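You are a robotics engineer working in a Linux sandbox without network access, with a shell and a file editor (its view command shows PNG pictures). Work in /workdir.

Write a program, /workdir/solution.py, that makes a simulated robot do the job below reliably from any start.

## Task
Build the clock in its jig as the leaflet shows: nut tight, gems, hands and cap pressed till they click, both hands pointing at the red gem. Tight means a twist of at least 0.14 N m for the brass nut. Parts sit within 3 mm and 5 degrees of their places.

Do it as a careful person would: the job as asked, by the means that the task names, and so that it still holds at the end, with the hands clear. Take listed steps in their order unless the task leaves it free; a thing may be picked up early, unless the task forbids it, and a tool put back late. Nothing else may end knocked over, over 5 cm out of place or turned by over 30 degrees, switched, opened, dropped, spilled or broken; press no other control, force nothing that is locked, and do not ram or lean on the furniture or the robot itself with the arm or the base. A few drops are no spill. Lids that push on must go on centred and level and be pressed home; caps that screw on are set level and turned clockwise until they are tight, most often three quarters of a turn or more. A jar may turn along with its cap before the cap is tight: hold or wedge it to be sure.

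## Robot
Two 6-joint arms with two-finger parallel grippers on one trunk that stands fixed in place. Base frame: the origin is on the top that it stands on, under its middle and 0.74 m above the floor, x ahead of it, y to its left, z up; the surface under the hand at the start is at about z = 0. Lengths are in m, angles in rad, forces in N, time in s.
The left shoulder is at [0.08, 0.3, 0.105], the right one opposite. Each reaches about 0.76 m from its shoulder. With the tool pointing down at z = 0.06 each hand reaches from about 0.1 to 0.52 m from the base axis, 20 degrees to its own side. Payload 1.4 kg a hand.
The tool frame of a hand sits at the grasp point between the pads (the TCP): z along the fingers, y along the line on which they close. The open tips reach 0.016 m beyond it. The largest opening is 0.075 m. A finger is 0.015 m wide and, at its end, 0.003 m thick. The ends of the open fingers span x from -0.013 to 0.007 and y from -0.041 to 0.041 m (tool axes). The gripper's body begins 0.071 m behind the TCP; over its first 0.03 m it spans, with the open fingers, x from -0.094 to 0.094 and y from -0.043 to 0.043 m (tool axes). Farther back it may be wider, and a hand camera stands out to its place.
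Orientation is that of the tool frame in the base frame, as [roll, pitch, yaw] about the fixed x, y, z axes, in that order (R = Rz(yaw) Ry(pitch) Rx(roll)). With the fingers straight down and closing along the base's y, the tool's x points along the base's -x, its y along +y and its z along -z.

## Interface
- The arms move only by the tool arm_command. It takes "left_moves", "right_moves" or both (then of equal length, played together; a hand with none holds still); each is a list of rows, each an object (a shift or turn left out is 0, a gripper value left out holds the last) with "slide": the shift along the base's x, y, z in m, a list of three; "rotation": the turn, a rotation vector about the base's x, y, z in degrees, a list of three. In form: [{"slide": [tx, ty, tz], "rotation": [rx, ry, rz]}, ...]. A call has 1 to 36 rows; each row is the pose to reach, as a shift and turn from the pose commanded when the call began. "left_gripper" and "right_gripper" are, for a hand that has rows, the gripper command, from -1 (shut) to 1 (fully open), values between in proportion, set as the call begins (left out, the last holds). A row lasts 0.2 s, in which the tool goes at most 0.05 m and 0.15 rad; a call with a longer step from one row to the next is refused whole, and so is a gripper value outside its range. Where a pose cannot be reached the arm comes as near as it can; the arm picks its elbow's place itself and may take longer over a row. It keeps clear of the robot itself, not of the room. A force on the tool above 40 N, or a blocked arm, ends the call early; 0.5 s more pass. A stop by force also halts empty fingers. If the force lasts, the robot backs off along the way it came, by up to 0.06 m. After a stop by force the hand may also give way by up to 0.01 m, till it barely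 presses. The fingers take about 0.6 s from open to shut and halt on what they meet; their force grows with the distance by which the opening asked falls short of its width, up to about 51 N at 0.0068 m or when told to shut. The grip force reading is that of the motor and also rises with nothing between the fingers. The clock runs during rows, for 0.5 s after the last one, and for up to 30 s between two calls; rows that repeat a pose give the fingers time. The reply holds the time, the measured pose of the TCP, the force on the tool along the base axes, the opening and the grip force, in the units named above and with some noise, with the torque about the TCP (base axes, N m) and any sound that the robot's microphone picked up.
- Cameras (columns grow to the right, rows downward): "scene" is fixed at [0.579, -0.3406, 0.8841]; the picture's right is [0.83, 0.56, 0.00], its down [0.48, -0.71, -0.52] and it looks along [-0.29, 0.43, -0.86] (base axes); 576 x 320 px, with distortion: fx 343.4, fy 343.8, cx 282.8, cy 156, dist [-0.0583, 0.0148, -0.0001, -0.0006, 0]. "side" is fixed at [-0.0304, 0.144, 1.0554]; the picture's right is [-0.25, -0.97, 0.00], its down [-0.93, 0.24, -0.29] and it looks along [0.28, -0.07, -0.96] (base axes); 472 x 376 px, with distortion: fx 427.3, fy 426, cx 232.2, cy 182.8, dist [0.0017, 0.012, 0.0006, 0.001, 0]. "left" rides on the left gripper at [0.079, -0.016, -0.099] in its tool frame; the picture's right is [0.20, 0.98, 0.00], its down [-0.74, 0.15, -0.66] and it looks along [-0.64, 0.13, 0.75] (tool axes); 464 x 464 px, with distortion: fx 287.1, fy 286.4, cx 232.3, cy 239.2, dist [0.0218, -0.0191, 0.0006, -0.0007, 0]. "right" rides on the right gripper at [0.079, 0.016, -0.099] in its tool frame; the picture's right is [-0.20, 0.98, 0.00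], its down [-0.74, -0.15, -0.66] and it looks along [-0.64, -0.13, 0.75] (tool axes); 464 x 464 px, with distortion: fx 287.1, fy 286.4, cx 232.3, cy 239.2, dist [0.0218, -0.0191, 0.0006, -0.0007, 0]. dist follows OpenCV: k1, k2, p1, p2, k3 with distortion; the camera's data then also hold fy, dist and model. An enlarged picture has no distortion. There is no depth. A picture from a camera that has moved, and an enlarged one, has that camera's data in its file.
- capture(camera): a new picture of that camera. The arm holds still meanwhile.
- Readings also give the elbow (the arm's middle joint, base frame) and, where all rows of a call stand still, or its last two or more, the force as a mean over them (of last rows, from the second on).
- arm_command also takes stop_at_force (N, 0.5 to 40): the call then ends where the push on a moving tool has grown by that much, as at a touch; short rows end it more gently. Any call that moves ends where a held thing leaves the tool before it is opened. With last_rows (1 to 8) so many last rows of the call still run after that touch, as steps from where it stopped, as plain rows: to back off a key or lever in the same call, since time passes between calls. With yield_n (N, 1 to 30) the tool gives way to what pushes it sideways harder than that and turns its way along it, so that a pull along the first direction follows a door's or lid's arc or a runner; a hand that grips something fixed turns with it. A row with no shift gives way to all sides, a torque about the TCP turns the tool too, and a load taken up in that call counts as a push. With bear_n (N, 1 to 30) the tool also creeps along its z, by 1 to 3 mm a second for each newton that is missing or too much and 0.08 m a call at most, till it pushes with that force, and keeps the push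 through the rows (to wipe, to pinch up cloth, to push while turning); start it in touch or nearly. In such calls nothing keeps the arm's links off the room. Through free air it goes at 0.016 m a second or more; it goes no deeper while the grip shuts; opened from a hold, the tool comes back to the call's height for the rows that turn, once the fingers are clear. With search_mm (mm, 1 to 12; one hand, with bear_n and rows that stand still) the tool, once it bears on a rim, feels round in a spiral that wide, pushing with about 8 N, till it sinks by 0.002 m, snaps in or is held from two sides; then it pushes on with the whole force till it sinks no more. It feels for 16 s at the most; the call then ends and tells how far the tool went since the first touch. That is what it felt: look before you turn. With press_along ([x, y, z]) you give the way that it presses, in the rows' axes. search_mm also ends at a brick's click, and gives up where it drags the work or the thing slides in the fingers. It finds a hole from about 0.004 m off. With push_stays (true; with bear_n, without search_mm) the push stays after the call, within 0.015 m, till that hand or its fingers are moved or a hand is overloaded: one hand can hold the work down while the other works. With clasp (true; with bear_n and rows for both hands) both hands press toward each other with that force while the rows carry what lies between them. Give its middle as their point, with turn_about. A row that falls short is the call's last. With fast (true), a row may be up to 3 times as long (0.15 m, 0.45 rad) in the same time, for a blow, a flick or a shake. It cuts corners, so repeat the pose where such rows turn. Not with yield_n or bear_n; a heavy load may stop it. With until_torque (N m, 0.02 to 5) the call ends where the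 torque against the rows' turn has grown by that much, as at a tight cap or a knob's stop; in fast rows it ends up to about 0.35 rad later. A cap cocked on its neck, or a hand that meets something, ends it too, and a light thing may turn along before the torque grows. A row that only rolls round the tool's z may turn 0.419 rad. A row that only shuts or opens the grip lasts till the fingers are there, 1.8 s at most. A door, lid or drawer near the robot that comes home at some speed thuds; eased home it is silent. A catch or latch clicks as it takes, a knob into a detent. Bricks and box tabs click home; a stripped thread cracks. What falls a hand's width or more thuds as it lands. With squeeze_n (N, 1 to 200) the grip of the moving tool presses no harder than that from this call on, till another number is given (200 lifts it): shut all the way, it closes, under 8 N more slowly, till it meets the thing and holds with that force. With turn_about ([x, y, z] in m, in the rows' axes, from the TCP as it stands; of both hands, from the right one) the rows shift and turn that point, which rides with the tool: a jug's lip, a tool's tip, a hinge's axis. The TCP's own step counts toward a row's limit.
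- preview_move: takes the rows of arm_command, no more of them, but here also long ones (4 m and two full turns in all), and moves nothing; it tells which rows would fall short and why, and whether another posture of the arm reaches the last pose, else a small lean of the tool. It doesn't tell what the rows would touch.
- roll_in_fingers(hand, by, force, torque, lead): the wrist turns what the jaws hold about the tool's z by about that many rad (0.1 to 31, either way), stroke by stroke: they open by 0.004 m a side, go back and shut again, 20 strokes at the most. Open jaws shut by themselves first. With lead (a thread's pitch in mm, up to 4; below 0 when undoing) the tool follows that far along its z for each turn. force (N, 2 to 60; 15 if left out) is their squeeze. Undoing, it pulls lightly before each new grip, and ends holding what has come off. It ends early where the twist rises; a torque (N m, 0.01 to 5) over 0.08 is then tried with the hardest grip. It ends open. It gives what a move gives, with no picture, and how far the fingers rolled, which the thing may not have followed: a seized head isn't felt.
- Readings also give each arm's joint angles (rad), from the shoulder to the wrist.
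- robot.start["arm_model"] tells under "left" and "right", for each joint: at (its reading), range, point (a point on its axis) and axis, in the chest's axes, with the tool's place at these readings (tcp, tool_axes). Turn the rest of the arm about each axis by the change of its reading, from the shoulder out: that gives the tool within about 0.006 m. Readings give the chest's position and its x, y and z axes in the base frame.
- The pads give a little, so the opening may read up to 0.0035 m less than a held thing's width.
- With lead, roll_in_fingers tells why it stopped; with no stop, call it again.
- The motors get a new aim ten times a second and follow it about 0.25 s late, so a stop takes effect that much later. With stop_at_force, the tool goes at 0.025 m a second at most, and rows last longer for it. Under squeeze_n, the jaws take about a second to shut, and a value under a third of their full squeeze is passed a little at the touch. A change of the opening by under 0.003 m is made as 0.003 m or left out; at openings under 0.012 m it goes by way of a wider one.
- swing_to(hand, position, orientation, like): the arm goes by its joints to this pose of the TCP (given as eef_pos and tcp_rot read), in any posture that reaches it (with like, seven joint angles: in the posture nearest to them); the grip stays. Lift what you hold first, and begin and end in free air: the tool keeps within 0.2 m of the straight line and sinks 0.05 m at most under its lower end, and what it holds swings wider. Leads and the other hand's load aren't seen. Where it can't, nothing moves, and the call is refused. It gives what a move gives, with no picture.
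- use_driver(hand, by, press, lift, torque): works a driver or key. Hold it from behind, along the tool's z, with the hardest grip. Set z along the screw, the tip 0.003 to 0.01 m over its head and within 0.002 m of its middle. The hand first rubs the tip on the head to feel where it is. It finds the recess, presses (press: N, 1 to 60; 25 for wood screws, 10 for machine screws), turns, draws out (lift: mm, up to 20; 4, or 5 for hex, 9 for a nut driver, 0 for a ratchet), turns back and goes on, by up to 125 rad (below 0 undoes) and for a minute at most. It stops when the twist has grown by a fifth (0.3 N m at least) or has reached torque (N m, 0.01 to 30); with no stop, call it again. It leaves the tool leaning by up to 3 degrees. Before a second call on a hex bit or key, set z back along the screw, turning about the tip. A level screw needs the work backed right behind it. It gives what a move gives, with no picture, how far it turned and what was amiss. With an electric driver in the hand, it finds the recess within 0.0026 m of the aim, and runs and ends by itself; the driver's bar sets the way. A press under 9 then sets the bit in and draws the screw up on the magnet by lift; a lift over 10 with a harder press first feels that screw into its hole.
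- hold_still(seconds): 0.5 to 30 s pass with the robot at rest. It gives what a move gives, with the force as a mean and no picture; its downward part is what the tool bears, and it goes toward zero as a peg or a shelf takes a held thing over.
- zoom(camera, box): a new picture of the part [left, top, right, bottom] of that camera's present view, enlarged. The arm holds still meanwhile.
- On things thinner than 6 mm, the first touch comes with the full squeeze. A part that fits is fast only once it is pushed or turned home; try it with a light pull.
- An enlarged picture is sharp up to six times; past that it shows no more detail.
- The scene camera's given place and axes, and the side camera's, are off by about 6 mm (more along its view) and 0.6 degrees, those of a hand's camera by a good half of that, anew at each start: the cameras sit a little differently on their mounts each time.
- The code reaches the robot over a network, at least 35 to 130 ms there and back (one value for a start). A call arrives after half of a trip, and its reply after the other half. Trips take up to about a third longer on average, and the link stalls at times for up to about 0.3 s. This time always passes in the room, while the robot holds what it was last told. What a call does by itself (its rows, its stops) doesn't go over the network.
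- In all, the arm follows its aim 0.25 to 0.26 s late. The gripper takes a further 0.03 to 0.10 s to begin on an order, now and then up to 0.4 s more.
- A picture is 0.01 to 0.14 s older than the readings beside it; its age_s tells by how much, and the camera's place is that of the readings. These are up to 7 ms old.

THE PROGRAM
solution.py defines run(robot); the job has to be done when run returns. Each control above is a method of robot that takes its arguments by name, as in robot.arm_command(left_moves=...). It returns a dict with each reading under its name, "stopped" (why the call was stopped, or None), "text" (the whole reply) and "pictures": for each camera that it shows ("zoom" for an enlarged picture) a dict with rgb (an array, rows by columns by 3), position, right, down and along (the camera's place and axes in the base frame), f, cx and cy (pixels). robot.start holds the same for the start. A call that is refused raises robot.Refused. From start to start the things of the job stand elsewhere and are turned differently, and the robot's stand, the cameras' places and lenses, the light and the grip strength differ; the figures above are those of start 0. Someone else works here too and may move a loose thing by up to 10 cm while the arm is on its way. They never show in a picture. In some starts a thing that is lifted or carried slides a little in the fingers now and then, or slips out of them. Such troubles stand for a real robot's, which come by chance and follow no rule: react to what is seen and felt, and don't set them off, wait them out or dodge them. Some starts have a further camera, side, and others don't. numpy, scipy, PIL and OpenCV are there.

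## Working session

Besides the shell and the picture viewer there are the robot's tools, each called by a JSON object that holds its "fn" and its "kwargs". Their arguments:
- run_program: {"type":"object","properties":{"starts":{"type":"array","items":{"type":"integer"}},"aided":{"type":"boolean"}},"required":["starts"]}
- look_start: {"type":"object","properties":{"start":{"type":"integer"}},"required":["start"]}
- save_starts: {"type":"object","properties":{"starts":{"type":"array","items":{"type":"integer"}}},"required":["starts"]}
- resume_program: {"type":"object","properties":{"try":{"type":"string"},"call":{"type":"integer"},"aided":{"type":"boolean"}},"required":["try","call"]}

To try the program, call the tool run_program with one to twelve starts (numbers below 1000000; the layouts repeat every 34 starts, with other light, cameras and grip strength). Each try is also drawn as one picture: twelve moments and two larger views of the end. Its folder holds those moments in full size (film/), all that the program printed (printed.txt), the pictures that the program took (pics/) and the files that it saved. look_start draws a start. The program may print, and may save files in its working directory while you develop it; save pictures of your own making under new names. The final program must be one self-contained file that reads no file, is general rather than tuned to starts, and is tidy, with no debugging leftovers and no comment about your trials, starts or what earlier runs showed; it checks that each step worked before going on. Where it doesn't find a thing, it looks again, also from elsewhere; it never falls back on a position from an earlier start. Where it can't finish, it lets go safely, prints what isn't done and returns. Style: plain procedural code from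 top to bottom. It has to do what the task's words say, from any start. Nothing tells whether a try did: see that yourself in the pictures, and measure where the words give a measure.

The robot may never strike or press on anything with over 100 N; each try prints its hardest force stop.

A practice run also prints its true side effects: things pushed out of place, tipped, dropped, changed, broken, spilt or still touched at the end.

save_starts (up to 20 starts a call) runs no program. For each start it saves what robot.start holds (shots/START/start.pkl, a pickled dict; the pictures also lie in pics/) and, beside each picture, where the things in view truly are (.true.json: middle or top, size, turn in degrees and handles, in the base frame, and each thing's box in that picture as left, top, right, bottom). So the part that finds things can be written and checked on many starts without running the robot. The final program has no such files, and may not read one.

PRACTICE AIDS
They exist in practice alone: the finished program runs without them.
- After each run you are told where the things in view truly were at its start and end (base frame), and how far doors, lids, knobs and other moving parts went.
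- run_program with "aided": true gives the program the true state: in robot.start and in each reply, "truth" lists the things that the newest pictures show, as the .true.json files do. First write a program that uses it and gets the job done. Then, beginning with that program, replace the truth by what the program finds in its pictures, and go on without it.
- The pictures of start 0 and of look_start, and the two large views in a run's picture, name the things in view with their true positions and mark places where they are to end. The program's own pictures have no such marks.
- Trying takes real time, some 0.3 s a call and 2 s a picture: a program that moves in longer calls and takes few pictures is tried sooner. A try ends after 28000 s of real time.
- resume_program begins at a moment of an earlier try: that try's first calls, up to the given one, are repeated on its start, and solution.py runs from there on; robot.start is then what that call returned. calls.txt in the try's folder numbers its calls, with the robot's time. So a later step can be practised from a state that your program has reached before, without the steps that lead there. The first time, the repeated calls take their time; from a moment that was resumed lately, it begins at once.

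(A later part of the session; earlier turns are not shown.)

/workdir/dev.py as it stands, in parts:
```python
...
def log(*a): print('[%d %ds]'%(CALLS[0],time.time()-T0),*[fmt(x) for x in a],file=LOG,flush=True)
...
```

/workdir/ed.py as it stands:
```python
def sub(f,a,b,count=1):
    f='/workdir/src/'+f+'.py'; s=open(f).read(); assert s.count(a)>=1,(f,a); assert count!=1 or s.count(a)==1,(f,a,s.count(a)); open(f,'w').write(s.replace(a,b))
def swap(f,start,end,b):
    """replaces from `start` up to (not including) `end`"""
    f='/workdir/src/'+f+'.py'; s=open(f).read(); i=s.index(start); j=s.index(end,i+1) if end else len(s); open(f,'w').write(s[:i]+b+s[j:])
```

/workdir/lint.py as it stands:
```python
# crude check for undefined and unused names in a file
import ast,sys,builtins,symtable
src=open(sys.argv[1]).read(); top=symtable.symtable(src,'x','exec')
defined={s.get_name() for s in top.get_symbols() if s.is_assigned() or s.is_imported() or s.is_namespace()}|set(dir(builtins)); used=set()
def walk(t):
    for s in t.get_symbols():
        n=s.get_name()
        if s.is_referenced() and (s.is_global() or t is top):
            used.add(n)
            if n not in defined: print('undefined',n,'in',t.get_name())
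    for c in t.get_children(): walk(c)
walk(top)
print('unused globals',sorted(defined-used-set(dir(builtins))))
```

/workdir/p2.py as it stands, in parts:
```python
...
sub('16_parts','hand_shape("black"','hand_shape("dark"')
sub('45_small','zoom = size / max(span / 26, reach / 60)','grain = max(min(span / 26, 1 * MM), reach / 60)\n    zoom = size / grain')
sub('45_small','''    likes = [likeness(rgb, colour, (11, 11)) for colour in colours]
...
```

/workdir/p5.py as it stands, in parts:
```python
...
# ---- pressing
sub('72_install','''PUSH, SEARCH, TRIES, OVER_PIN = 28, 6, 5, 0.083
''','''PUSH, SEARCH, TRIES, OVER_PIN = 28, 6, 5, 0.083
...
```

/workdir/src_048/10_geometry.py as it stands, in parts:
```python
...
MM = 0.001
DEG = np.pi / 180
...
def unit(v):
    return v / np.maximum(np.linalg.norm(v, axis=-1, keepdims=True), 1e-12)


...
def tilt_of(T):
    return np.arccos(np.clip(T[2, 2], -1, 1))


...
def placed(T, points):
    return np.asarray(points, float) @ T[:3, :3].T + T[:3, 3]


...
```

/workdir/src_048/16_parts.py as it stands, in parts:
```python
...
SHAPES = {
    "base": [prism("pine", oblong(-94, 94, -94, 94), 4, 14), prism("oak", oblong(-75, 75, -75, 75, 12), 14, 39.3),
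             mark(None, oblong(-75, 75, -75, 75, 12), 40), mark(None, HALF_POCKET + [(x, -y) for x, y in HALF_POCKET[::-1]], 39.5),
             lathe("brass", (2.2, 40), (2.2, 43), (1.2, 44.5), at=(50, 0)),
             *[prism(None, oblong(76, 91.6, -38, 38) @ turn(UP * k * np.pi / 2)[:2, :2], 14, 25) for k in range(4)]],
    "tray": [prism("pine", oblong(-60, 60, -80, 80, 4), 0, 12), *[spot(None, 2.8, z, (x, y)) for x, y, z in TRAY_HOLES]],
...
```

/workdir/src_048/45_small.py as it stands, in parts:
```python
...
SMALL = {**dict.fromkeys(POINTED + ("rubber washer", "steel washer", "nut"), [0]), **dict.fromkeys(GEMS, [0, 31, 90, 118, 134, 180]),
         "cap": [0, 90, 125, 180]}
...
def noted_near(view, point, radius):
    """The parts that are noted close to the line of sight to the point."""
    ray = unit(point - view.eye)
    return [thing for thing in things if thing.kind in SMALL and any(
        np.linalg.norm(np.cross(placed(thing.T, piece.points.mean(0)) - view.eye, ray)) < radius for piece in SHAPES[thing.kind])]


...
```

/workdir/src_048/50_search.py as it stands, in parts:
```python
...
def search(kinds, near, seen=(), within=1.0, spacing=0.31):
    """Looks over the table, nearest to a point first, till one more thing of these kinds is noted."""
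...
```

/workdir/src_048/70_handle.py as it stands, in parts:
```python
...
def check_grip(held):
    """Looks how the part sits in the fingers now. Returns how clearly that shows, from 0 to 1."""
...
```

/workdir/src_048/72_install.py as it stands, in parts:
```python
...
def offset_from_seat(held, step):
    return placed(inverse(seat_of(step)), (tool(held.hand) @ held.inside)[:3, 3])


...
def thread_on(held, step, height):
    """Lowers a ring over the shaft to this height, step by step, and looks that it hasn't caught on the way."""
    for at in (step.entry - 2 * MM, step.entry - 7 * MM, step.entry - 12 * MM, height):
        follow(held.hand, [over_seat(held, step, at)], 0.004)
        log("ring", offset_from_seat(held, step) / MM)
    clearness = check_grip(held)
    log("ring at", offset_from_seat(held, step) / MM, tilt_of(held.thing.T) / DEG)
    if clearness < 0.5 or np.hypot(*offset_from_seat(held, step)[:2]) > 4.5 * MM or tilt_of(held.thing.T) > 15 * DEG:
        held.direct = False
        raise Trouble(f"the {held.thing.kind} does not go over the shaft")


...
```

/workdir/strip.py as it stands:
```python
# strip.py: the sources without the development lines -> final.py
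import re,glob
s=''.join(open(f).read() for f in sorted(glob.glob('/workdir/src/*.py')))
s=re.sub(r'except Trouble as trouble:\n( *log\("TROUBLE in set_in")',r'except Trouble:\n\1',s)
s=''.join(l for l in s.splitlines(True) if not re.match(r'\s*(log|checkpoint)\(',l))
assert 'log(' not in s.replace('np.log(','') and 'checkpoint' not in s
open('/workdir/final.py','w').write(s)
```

```bash
cd /workdir && grep -h -B1 "ring at" runs/04[0-5]_start*/log.txt runs/03[6-9]_start*/log.txt 2>/dev/null | grep -v "^--" | paste - - | sed 's/  */ /g' | awk '{print}' | cut -c1-220 | grep "rubber" | head -70
```

```text
[89 320s] in hand rubber washer q 0.7 s 0.69 r[0.0, -1.2, 0.2] s[0.0, -0.0, -0.1] [1.2, 0.1, 11.6]	[89 320s] ring at [-1.1, 1.0, 21.6] 1.49
[112 368s] in hand rubber washer q 0.75 s 0.78 r[0.1, 0.6, 0.3] s[0.1, -0.0, -0.1] [-0.7, 0.1, 8.7]	[112 368s] ring at [-1.6, -2.3, 22.8] 1.44
[87 269s] in hand rubber washer q 0.78 s 0.81 r[0.4, -1.8, 0.3] s[0.0, -0.0, -0.2] [-0.1, 0.0, 12.2]	[87 269s] ring at [-1.3, -0.1, 24.2] 1.24
[105 348s] in hand rubber washer q 0.76 s 0.8 r[-1.1, -1.3, 0.1] s[0.1, 0.0, -0.4] [1.1, 0.0, 12.3]	[105 348s] ring at [-1.0, 0.2, 23.4] 1.04
[101 277s] in hand rubber washer q 0.74 s 0.83 r[-0.3, 0.8, -0.1] s[0.1, 0.0, -0.2] [0.9, 0.1, 9.9]	[101 277s] ring at [-1.6, -1.3, 21.7] 1.28
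[89 300s] in hand rubber washer q 0.78 s 0.83 r[0.1, -0.2, 0.1] s[0.2, -0.1, -0.3] [0.6, 0.1, 12.6]	[89 300s] ring at [-0.6, 0.1, 19.5] 0.4
[108 329s] in hand rubber washer q 0.35 s 0.55 r[3.6, -0.9, -1.0] s[-3.1, -0.1, -1.2] [-1.1, 0.2, 9.4]	[108 329s] ring at [0.8, 0.7, 23.7] 1.05
[94 310s] in hand rubber washer q 0.72 s 0.8 r[-0.3, 1.2, 0.3] s[0.2, -0.0, -0.3] [-0.9, 0.1, 13.3]	[94 310s] ring at [-1.6, 0.6, 22.0] 2.41
[189 449s] in hand rubber washer q 0.65 s 0.79 r[3.3, -35.9, 0.7] s[-1.6, -0.1, -2.4] [0.2, -0.1, 11.9]	[189 449s] ring at [-4.1, -2.1, 22.5] 34.39
[285 566s] in hand rubber washer q 0.49 s 0.71 r[13.1, 8.8, -0.7] s[3.3, -0.3, -5.7] [-0.0, 0.6, 10.6]	[285 566s] ring at [-1.4, 5.7, 29.4] 16.63
[82 288s] in hand rubber washer q 0.75 s 0.61 r[-0.1, -0.7, 0.2] s[0.4, -0.0, -0.7] [2.2, 0.2, 11.8]	[82 288s] ring at [0.2, 0.7, 21.9] 0.69
[96 265s] in hand rubber washer q 0.77 s 0.81 r[-0.0, -0.1, 0.1] s[-0.0, 0.0, 0.0] [0.2, 0.1, 13.0]	[96 265s] ring at [-0.2, 0.4, 22.3] 0.52
[115 331s] in hand rubber washer q 0.72 s 0.83 r[0.0, 0.1, 0.2] s[0.1, -0.0, -0.1] [0.9, 0.2, 12.3]	[115 331s] ring at [0.3, 0.6, 22.8] 0.29
[97 173s] in hand rubber washer q 0.72 s 0.53 r[0.1, 0.8, -0.1] s[0.1, -0.0, -0.2] [-0.2, 0.1, 9.6]	[97 173s] ring at [0.0, -0.4, 22.4] 0.48
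[104 187s] in hand rubber washer q 0.72 s 0.8 r[-0.1, 0.5, -0.1] s[0.2, 0.0, -0.2] [0.4, 0.1, 8.8]	[104 187s] ring at [-0.4, 0.2, 21.9] 0.85
[109 198s] in hand rubber washer q 0.7 s 0.7 r[-0.1, -0.6, 0.2] s[0.2, -0.1, -0.2] [5.0, 0.2, 9.8]	[109 198s] ring at [-0.7, 0.3, 21.5] 1.02
[125 227s] in hand rubber washer q 0.76 s 0.77 r[-0.2, 0.5, -0.1] s[0.3, 0.1, -0.4] [2.3, -0.1, 9.6]	[125 227s] ring at [0.8, 0.3, 22.5] 0.08
[89 368s] in hand rubber washer q 0.72 s 0.77 r[-0.0, -1.3, 0.1] s[0.3, -0.1, -0.4] [0.6, 0.2, 8.4]	[89 368s] ring at [0.2, -1.1, 21.4] 1.08
[94 359s] in hand rubber washer q 0.74 s 0.53 r[0.1, -0.7, 0.0] s[0.1, -0.0, -0.3] [0.5, 0.1, 10.8]	[94 359s] ring at [-0.2, -0.1, 20.5] 0.78
[91 375s] in hand rubber washer q 0.75 s 0.81 r[0.1, -0.0, 0.1] s[0.3, -0.1, -0.4] [0.4, 0.1, 7.3]	[91 375s] ring at [0.8, -0.1, 22.3] 0.23
[105 360s] in hand rubber washer q 0.76 s 0.83 r[-0.1, 0.3, 0.5] s[0.5, -0.1, -0.7] [-0.6, 0.2, 8.4]	[105 360s] ring at [-0.2, -0.3, 22.3] 0.44
[115 400s] in hand rubber washer q 0.73 s 0.11 r[0.1, -0.4, 0.1] s[0.0, -0.0, -0.1] [3.0, 0.2, 9.6]	[115 400s] ring at [-0.2, -0.6, 21.7] 0.78
[98 329s] in hand rubber washer q 0.68 s 0.74 r[-0.9, 0.3, 0.0] s[0.3, 0.0, 0.9] [1.7, 0.2, 13.4]	[98 329s] ring at [0.4, 0.2, 19.9] 1.21
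[93 347s] in hand rubber washer q 0.71 s 0.57 r[0.3, -0.1, 0.2] s[0.2, -0.0, -0.3] [0.2, 0.1, 10.5]	[93 347s] ring at [0.1, 0.2, 21.5] 0.04
[95 365s] in hand rubber washer q 0.74 s 0.83 r[0.2, 0.7, 0.1] s[0.1, -0.0, -0.2] [1.5, 0.0, 8.7]	[95 365s] ring at [-0.9, -0.3, 21.3] 0.54
[113 406s] in hand rubber washer q 0.74 s 0.85 r[-0.0, 0.1, 0.5] s[0.1, -0.0, -0.1] [1.8, 0.1, 10.3]	[113 406s] ring at [-0.2, 0.1, 21.5] 0.13
[104 328s] in hand rubber washer q 0.71 s 0.81 r[-0.2, 0.3, 0.1] s[-0.0, 0.0, -0.0] [-0.2, 0.3, 7.4]	[104 328s] ring at [-0.1, 0.4, 20.5] 0.69
[100 372s] in hand rubber washer q 0.76 s 0.55 r[0.1, -0.4, -0.1] s[0.1, -0.0, -0.1] [2.0, 0.3, 11.9]	[100 372s] ring at [0.1, -0.6, 22.0] 0.56
[96 354s] in hand rubber washer q 0.73 s 0.78 r[-0.2, 1.0, 0.1] s[0.2, 0.0, -0.2] [0.6, 0.2, 7.2]	[96 354s] ring at [-0.2, 0.6, 21.3] 1.28
[99 408s] in hand rubber washer q 0.75 s 0.7 r[0.3, 1.2, 0.3] s[0.3, -0.1, -0.4] [1.5, 0.1, 9.0]	[99 408s] ring at [0.8, -0.2, 22.5] 1.59
[88 403s] in hand rubber washer q 0.68 s 0.7 r[-0.1, -0.3, 0.2] s[0.2, -0.0, -0.3] [3.7, 0.2, 10.3]	[88 403s] ring at [-0.5, -0.2, 21.8] 0.33
[92 405s] in hand rubber washer q 0.72 s 0.72 r[0.1, 0.9, 0.1] s[0.1, 0.0, -0.2] [-0.4, 0.1, 8.9]	[92 405s] ring at [0.3, -0.5, 22.2] 0.99
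[103 442s] in hand rubber washer q 0.76 s 0.86 r[-0.0, 0.0, 0.3] s[0.0, 0.0, -0.1] [1.3, 0.2, 11.3]	[103 442s] ring at [-0.7, 0.2, 21.3] 0.42
[106 414s] in hand rubber washer q 0.74 s 0.69 r[-0.1, 0.2, -0.0] s[0.1, -0.0, -0.2] [1.7, 0.1, 9.0]	[106 414s] ring at [-1.2, -0.5, 21.7] 0.48
[116 401s] in hand rubber washer q 0.75 s 0.8 r[-0.1, 1.5, 0.0] s[0.0, 0.0, -0.1] [1.5, 0.1, 8.3]	[116 401s] ring at [0.2, 0.8, 21.1] 1.64
[107 437s] in hand rubber washer q 0.74 s 0.72 r[0.2, 0.3, -0.2] s[0.1, -0.0, -0.1] [0.7, 0.1, 11.2]	[107 437s] ring at [0.7, -0.8, 22.2] 0.74
[124 395s] in hand rubber washer q 0.74 s 0.83 r[-0.1, 0.7, -0.0] s[0.1, 0.0, -0.2] [-0.6, 0.0, 9.9]	[124 395s] ring at [-1.1, 0.4, 19.3] 0.92
[99 409s] in hand rubber washer q 0.74 s 0.8 r[-0.1, 0.3, -0.1] s[0.1, -0.0, -0.1] [1.6, 0.1, 8.9]	[99 409s] ring at [0.1, 0.6, 20.7] 0.38
[92 351s] in hand rubber washer q 0.71 s 0.69 r[0.0, -0.5, 0.3] s[0.1, -0.0, -0.1] [-0.3, 0.1, 8.8]	[92 351s] ring at [0.4, -1.0, 20.9] 0.52
[92 396s] in hand rubber washer q 0.69 s 0.68 r[-0.1, -0.2, 0.1] s[0.3, -0.1, -0.4] [8.4, 0.2, 10.4]	[92 396s] ring at [-0.2, -0.3, 21.7] 0.6
[95 378s] in hand rubber washer q 0.68 s 0.55 r[0.1, -0.3, 0.2] s[0.1, -0.1, -0.1] [1.2, 0.1, 8.6]	[95 378s] ring at [0.2, 1.7, 20.8] 0.34
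```

```bash
cd /workdir && cat > z14.py <<'E'
import re,glob,numpy as np
rows={}
for f in sorted(glob.glob('runs/0[34]*_start*/log.txt')):
    if int(f[5:8])<36: continue
    L=open(f).read().split('\n')
    for a,b in zip(L,L[1:]):
        if 'ring at' in b and 'in hand' in a:
            m=re.search(r'in hand (.*) q (\S+) s \S+ r\[(.*?)\] s\[(.*?)\]',a); n=re.search(r'ring at \[(.*?)\] (\S+)',b)
            r=np.array(eval(m[3])); s=np.array(eval(m[4])); at=eval(n[1])
            rows.setdefault(m[1],[]).append((round(float(np.linalg.norm(s)),1),round(float(np.linalg.norm(r)),1),float(m[2]),float(n[2]),at[2],f[5:-8]))
for k,v in rows.items():
    print(k,len(v)); 
    for x in sorted(v)[-8:]: print('  ',x)
    print('  lowq',sorted(v,key=lambda x:x[2])[:5])
E
python3 z14.py
```

```text
steel washer 41
   (0.4, 0.4, 0.73, 0.4, 14.8, '040_start56')
   (0.4, 0.5, 0.77, 0.67, 13.3, '045_start139')
   (0.4, 0.7, 0.75, 0.44, 15.3, '040_start51')
   (0.4, 0.8, 0.82, 0.62, 13.0, '042_start62')
   (0.5, 0.3, 0.71, 0.22, 13.5, '041_start57')
   (0.6, 0.2, 0.72, 0.47, 16.0, '045_start143')
   (0.7, 0.6, 0.78, 0.3, 13.0, '042_start77')
   (1.0, 0.4, 0.74, 0.07, 14.8, '042_start66')
  lowq [(0.3, 0.1, 0.7, 0.29, 13.5, '040_start54'), (0.2, 0.4, 0.7, 0.5, 13.1, '045_start147'), (0.1, 0.2, 0.7, 0.46, 13.1, '048_start152'), (0.5, 0.3, 0.71, 0.22, 13.5, '041_start57'), (0.2, 0.3, 0.71, 0.27, 13.1, '045_start149')]
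rubber washer 49
   (1.7, 6.0, 0.83, 5.37, 21.7, '048_start158')
   (2.9, 34.4, 0.6, 33.83, 22.4, '048_start154')
   (2.9, 36.1, 0.65, 34.39, 22.5, '040_start53')
   (3.3, 3.8, 0.35, 1.05, 23.7, '040_start48')
   (3.4, 14.4, 0.65, 13.85, 23.2, '048_start159')
   (4.7, 28.0, 0.66, 27.22, 22.7, '048_start158')
   (6.6, 15.8, 0.49, 16.63, 29.4, '040_start53')
   (7.3, 8.0, 0.68, 7.24, 29.2, '048_start158')
  lowq [(0.9, 9.3, 0.25, 0.24, 20.4, '048_start152'), (3.3, 3.8, 0.35, 1.05, 23.7, '040_start48'), (6.6, 15.8, 0.49, 16.63, 29.4, '040_start53'), (2.9, 34.4, 0.6, 33.83, 22.4, '048_start154'), (2.9, 36.1, 0.65, 34.39, 22.5, '040_start53')]
nut 41
   (0.2, 0.9, 0.64, 1.34, 14.3, '040_start42')
   (0.2, 1.3, 0.61, 1.0, 14.3, '042_start66')
   (0.2, 1.6, 0.67, 1.34, 16.5, '040_start51')
   (0.2, 1.8, 0.67, 1.79, 14.1, '040_start40')
   (0.3, 0.3, 0.7, 0.47, 14.3, '045_start140')
   (0.3, 0.5, 0.68, 0.64, 14.7, '045_start143')
   (0.4, 0.4, 0.67, 0.65, 14.2, '040_start46')
   (0.5, 0.6, 0.58, 0.58, 14.1, '045_start138')
  lowq [(0.0, 0.2, 0.58, 0.59, 14.0, '042_start59'), (0.5, 0.6, 0.58, 0.58, 14.1, '045_start138'), (0.1, 0.9, 0.59, 0.56, 14.3, '041_start74'), (0.1, 0.6, 0.59, 0.59, 14.5, '042_start60'), (0.2, 1.3, 0.61, 1.0, 14.3, '042_start66')]
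```

```bash
cd /workdir && cat > /tmp/e.py <<'E'
from ed import *
sub('72_install','''    clearness = check_grip(held)
    log("ring at", offset_from_seat(held, step) / MM, tilt_of(held.thing.T) / DEG)
    if clearness < 0.5 or np.hypot(*offset_from_seat(held, step)[:2]) > 4.5 * MM or tilt_of(held.thing.T) > 15 * DEG:
''','''    before, clearness = held.inside, check_grip(held)
    log("ring at", offset_from_seat(held, step) / MM, tilt_of(held.thing.T) / DEG)
    caught = np.linalg.norm((held.inside - before)[:3, 3]) > 2.4 * MM or tilt_of(held.thing.T) > 9 * DEG
    if caught or clearness < 0.5 or np.hypot(*offset_from_seat(held, step)[:2]) > 4.5 * MM:
''')
sub('45_small','''    """The parts that are noted close to the line of sight to the point."""
    ray = unit(point - view.eye)
    return [thing for thing in things if thing.kind in SMALL and any(
        np.linalg.norm(np.cross(placed(thing.T, piece.points.mean(0)) - view.eye, ray)) < radius for piece in SHAPES[thing.kind])]
''','''    """The parts that are noted close to the line of sight to the point. Of the movement in its jig only the shaft counts."""
    ray = unit(point - view.eye)
    return [thing for thing in things if thing.kind in SMALL and any(
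        np.linalg.norm(np.cross(placed(thing.T, piece.points.mean(0)) - view.eye, ray)) < radius
        for piece in SHAPES[thing.kind][2 if thing.fixed and thing.kind == "movement" else 0:])]
''')
E
PYTHONPATH=. python3 /tmp/e.py; for s in 152 154 158; do echo == $s; grep "hand\b.* q \|TROUBLE\|aim \|on shaft\|lies hour\|lies minute\|no click" runs/048_start$s/log.txt | grep -v "rubber\|steel\|nut\|movement\|in hand cap" | cut -c1-150 | head -40; done
```

```text
== 152
[349 922s] inspect left hour hand (480.5 16.1 17.5 y-94.6 t0.1) q 0.69 s 0.6 moved [3.5, 0.3, -0.5] sunk 0.53
[357 931s] in hand hour hand q 0.92 s 0.52 r[5.1, -0.7, 8.7] s[0.5, 0.3, -0.4] [2.5, 0.3, 11.2]
[361 940s] in hand hour hand q 0.85 s 0.4 r[-0.1, -0.1, 0.3] s[0.2, -0.0, -0.2] [2.7, 0.2, 10.9]
[364 943s] in hand hour hand q 0.89 s 0.4 r[-0.6, -0.0, 0.2] s[-0.0, 0.1, 0.1] [2.7, 0.3, 11.0]
[378 1091s] in hand hour hand q 0.74 s 0.33 r[-1.2, 1.0, -0.5] s[0.2, 0.1, -0.2] [2.8, 0.3, 10.9]
[378 1091s] no click at [-0.1, 0.0, 5.8]
[383 1096s] lies hour hand (-0.3 -0.1 1.5 y-5.8 t4.1) 0.47 -0.21
[388 1100s] on shaft r[0.1, 0.1, -0.3] s[-0.5, -0.8, -0.2]
[392 1109s] in hand hour hand q 0.68 s 0.16 r[0.3, 0.5, -1.2] s[-1.8, -0.9, -1.2] [1.6, 0.1, 16.6]
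[392 1109s] aim -4.84 [0.3, -0.5, 1.1]
[395 1116s] in hand hour hand q 0.65 s 0.19 r[0.8, -0.2, -0.8] s[-0.4, -0.0, 0.6] [1.2, 0.1, 17.3]
[395 1116s] aim -0.82 [1.1, -0.7, 0.6]
[402 1149s] lies hour hand (-1.1 -0.5 0.6 y-1.0 t0.7) 0.57 -0.37
[480 1336s] TROUBLE cap stopped in row 7 (right hand): the held thing left the tool; the commanded pose is now the measured one
== 154
[334 1012s] inspect left hour hand (452.7 3.1 16.4 y-86.1 t0.0) q 0.7 s 0.69 moved [1.5, -1.1, -1.6] sunk 1.63
[346 1029s] in hand hour hand q 0.88 s 0.46 r[-4.0, -0.4, -11.8] s[0.2, 0.3, 0.1] [2.0, 0.3, 12.1]
[349 1038s] in hand hour hand q 0.83 s 0.39 r[-0.2, 0.0, 0.3] s[-0.0, 0.0, -0.1] [2.0, 0.3, 12.1]
[352 1042s] in hand hour hand q 0.85 s 0.34 r[0.4, -0.1, -0.2] s[0.2, -0.1, -0.3] [2.2, 0.2, 11.8]
[365 1133s] in hand hour hand q 0.61 s 0.29 r[-0.2, 0.2, 0.1] s[0.5, -0.0, -0.6] [2.7, 0.1, 11.1]
[365 1133s] no click at [0.2, -0.1, 3.9]
[370 1138s] lies hour hand (0.1 -0.2 1.5 y0.4 t5.4) 0.52 -0.08
[375 1143s] on shaft r[0.1, 0.0, 0.3] s[-0.6, -0.1, -0.6]
[379 1151s] in hand hour hand q 0.69 s 0.37 r[0.7, 3.1, 2.1] s[0.5, 0.0, -2.0] [2.3, 0.2, 14.9]
[379 1151s] aim -1.97 [0.2, 0.0, 1.1]
[382 1158s] in hand hour hand q 0.67 s 0.34 r[-0.2, 0.2, 0.1] s[0.6, -0.1, -0.9] [2.8, 0.1, 14.1]
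[382 1158s] aim -0.75 [-0.5, -0.4, 1.9]
[389 1177s] lies hour hand (0.3 0.0 -0.3 y-0.8 t1.0) 0.54 -0.06
== 158
[403 992s] inspect left hour hand (496.5 29.3 15.1 y-91.7 t0.2) q 0.68 s 0.58 moved [0.4, -4.2, -2.9] sunk 2.88
[413 1006s] in hand hour hand q 0.91 s 0.53 r[1.2, -0.5, 1.1] s[-0.9, 0.2, 0.1] [3.1, 0.3, 12.6]
[417 1016s] in hand hour hand q 0.82 s 0.46 r[-0.6, -0.2, 0.6] s[0.1, 0.1, -0.1] [3.2, 0.3, 12.4]
[431 1112s] in hand hour hand q 0.64 s 0.39 r[-0.6, 1.4, -0.9] s[0.6, -0.1, -0.7] [3.7, 0.3, 11.7]
[431 1112s] no click at [0.6, 0.6, 2.9]
[436 1117s] lies hour hand (0.1 0.7 1.3 y-1.3 t5.5) 0.5 -0.24
[441 1121s] on shaft r[-0.1, -0.1, -0.1] s[0.2, -0.8, 0.1]
[445 1129s] in hand hour hand q 0.56 s 0.28 r[1.1, -0.4, 0.6] s[-0.5, -0.7, -2.1] [3.5, 0.2, 15.4]
[445 1129s] aim -2.23 [0.5, 0.3, 1.2]
[448 1135s] in hand hour hand q 0.55 s 0.33 r[-0.4, -0.1, 0.2] s[0.1, 0.0, -0.2] [3.6, 0.1, 15.3]
[448 1135s] aim -0.91 [0.3, 0.3, 1.5]
[455 1154s] lies hour hand (0.2 0.7 -0.3 y0.9 t0.4) 0.5 -0.17
```

```bash
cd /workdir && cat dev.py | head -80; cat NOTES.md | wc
```

```text
import pickle, time, base64, zlib, traceback
LOG=open('log.txt','w'); REC=open('rec.pkl','wb'); CALLS=[0]; T0=time.time(); T1=[]
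def fmt(x):
    if isinstance(x,np.ndarray): return np.round(x,1).tolist() if x.ndim==1 else where(x)
    return round(float(x),2) if isinstance(x,(float,np.floating)) else x
def where(T): return '(%.1f %.1f %.1f y%.1f t%.1f)'%(*T[:3,3]/MM,yaw_of(T)/DEG,tilt_of(T)/DEG)
def log(*a): print('[%d %ds]'%(CALLS[0],time.time()-T0),*[fmt(x) for x in a],file=LOG,flush=True)
def dm(d): return 'r%s s%s'%(np.round(d[:3]/DEG,1).tolist(),np.round(d[3:]/MM,1).tolist())
def slim(r): return {**r,'pictures':{k:{**p,'rgb':None} for k,p in r.get('pictures',{}).items()}}
plain_call=call
def call(control,**a):
    if CALLS[0]==0 and REC.tell()==0: pickle.dump(robot.start,REC)
    CALLS[0]+=1
    if not T1: T1.append(time.time())
    if time.time()-T1[0]>globals().get('LIMIT',5400): log('TIMEOUT'); raise SystemError('out of real time')
    try: r=plain_call(control,**a)
    except Trouble as e:
        pickle.dump((control,a,str(e)),REC); REC.flush(); log('REFUSED',e); raise
    pickle.dump((control,a,slim(r)),REC); REC.flush()
    extra={k:v for k,v in r.items() if 'cx and cy' not in k and not k.startswith(HANDS+('chest',)) and k not in('text','clock','pictures','truth','arm_model','taken','stops so far') and v is not None}
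    for k in r:
        if 'out of reach' in k: extra[k[:20]]=str(r[k])[-70:]
    if extra: log('  >',control,{k:v for k,v in a.items() if 'moves' not in k},extra)
    return r
STATE=('things','fixes','arm_error','mount_error','mount_given','table_colour','opening','lenses','reading','read_pose','trim','holding','fallen','depth_errors','failed_picks','false_sightings','NAME')
NAME={}
def checkpoint(name):
    log('CHECKPOINT',name); NAME['n']=name if name!='resumed' else NAME.get('n'); pickle.dump({k:globals()[k] for k in STATE},open('state_%d.pkl'%CALLS[0],'wb'))
def resume(r):
    global robot
    robot=r; log('start keys',[k for k in r.start if not k.startswith(HANDS)],r.start.get('clock'))
    st=pickle.loads(zlib.decompress(base64.b64decode(BLOB)))
    key=min(st,key=lambda k:abs(k-r.start.get('clock',k))); s=st[key]
    for k,v in s.items(): globals()[k]=v
    take_readings(r.start); checkpoint('resumed')
def go_on(r):
    resume(r); todo=list(JOB); the('base').fixed=True
    for t in things:
        if t.fixed and t.kind in todo: todo.remove(t.kind)
    try:
        if NAME.get('n')=='nut on': tighten_nut(); checkpoint('nut')
        while todo and todo[0] not in globals().get('UNTIL',()):
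            if todo[0] not in globals().get('SKIP',()): do(todo[0]); checkpoint(todo[0])
            todo.pop(0)
    except Trouble as e: log('STOPPED',e); print('stopped',e)
    clear_hands(); print('not done',todo)
plain_run=run
def run(r):
    try: plain_run(r)
    except Exception as e:
        log('CRASH',traceback.format_exc()); print('CRASH',repr(e)[:200],NAME)
     41    1083    7046
```

```bash
cd /workdir && python3 strip.py && cp final.py solution.py && python3 lint.py solution.py; wc solution.py; grep -c "log(" solution.py; rm -rf src_048; cp -r src src_049; cp final.py final_049.py; df -h /workdir | tail -1
```

```text
unused globals ['_', 'run']
  2383  15599 114915 solution.py
6
/dev/vda        252G  3.9G   78G   5% /
```

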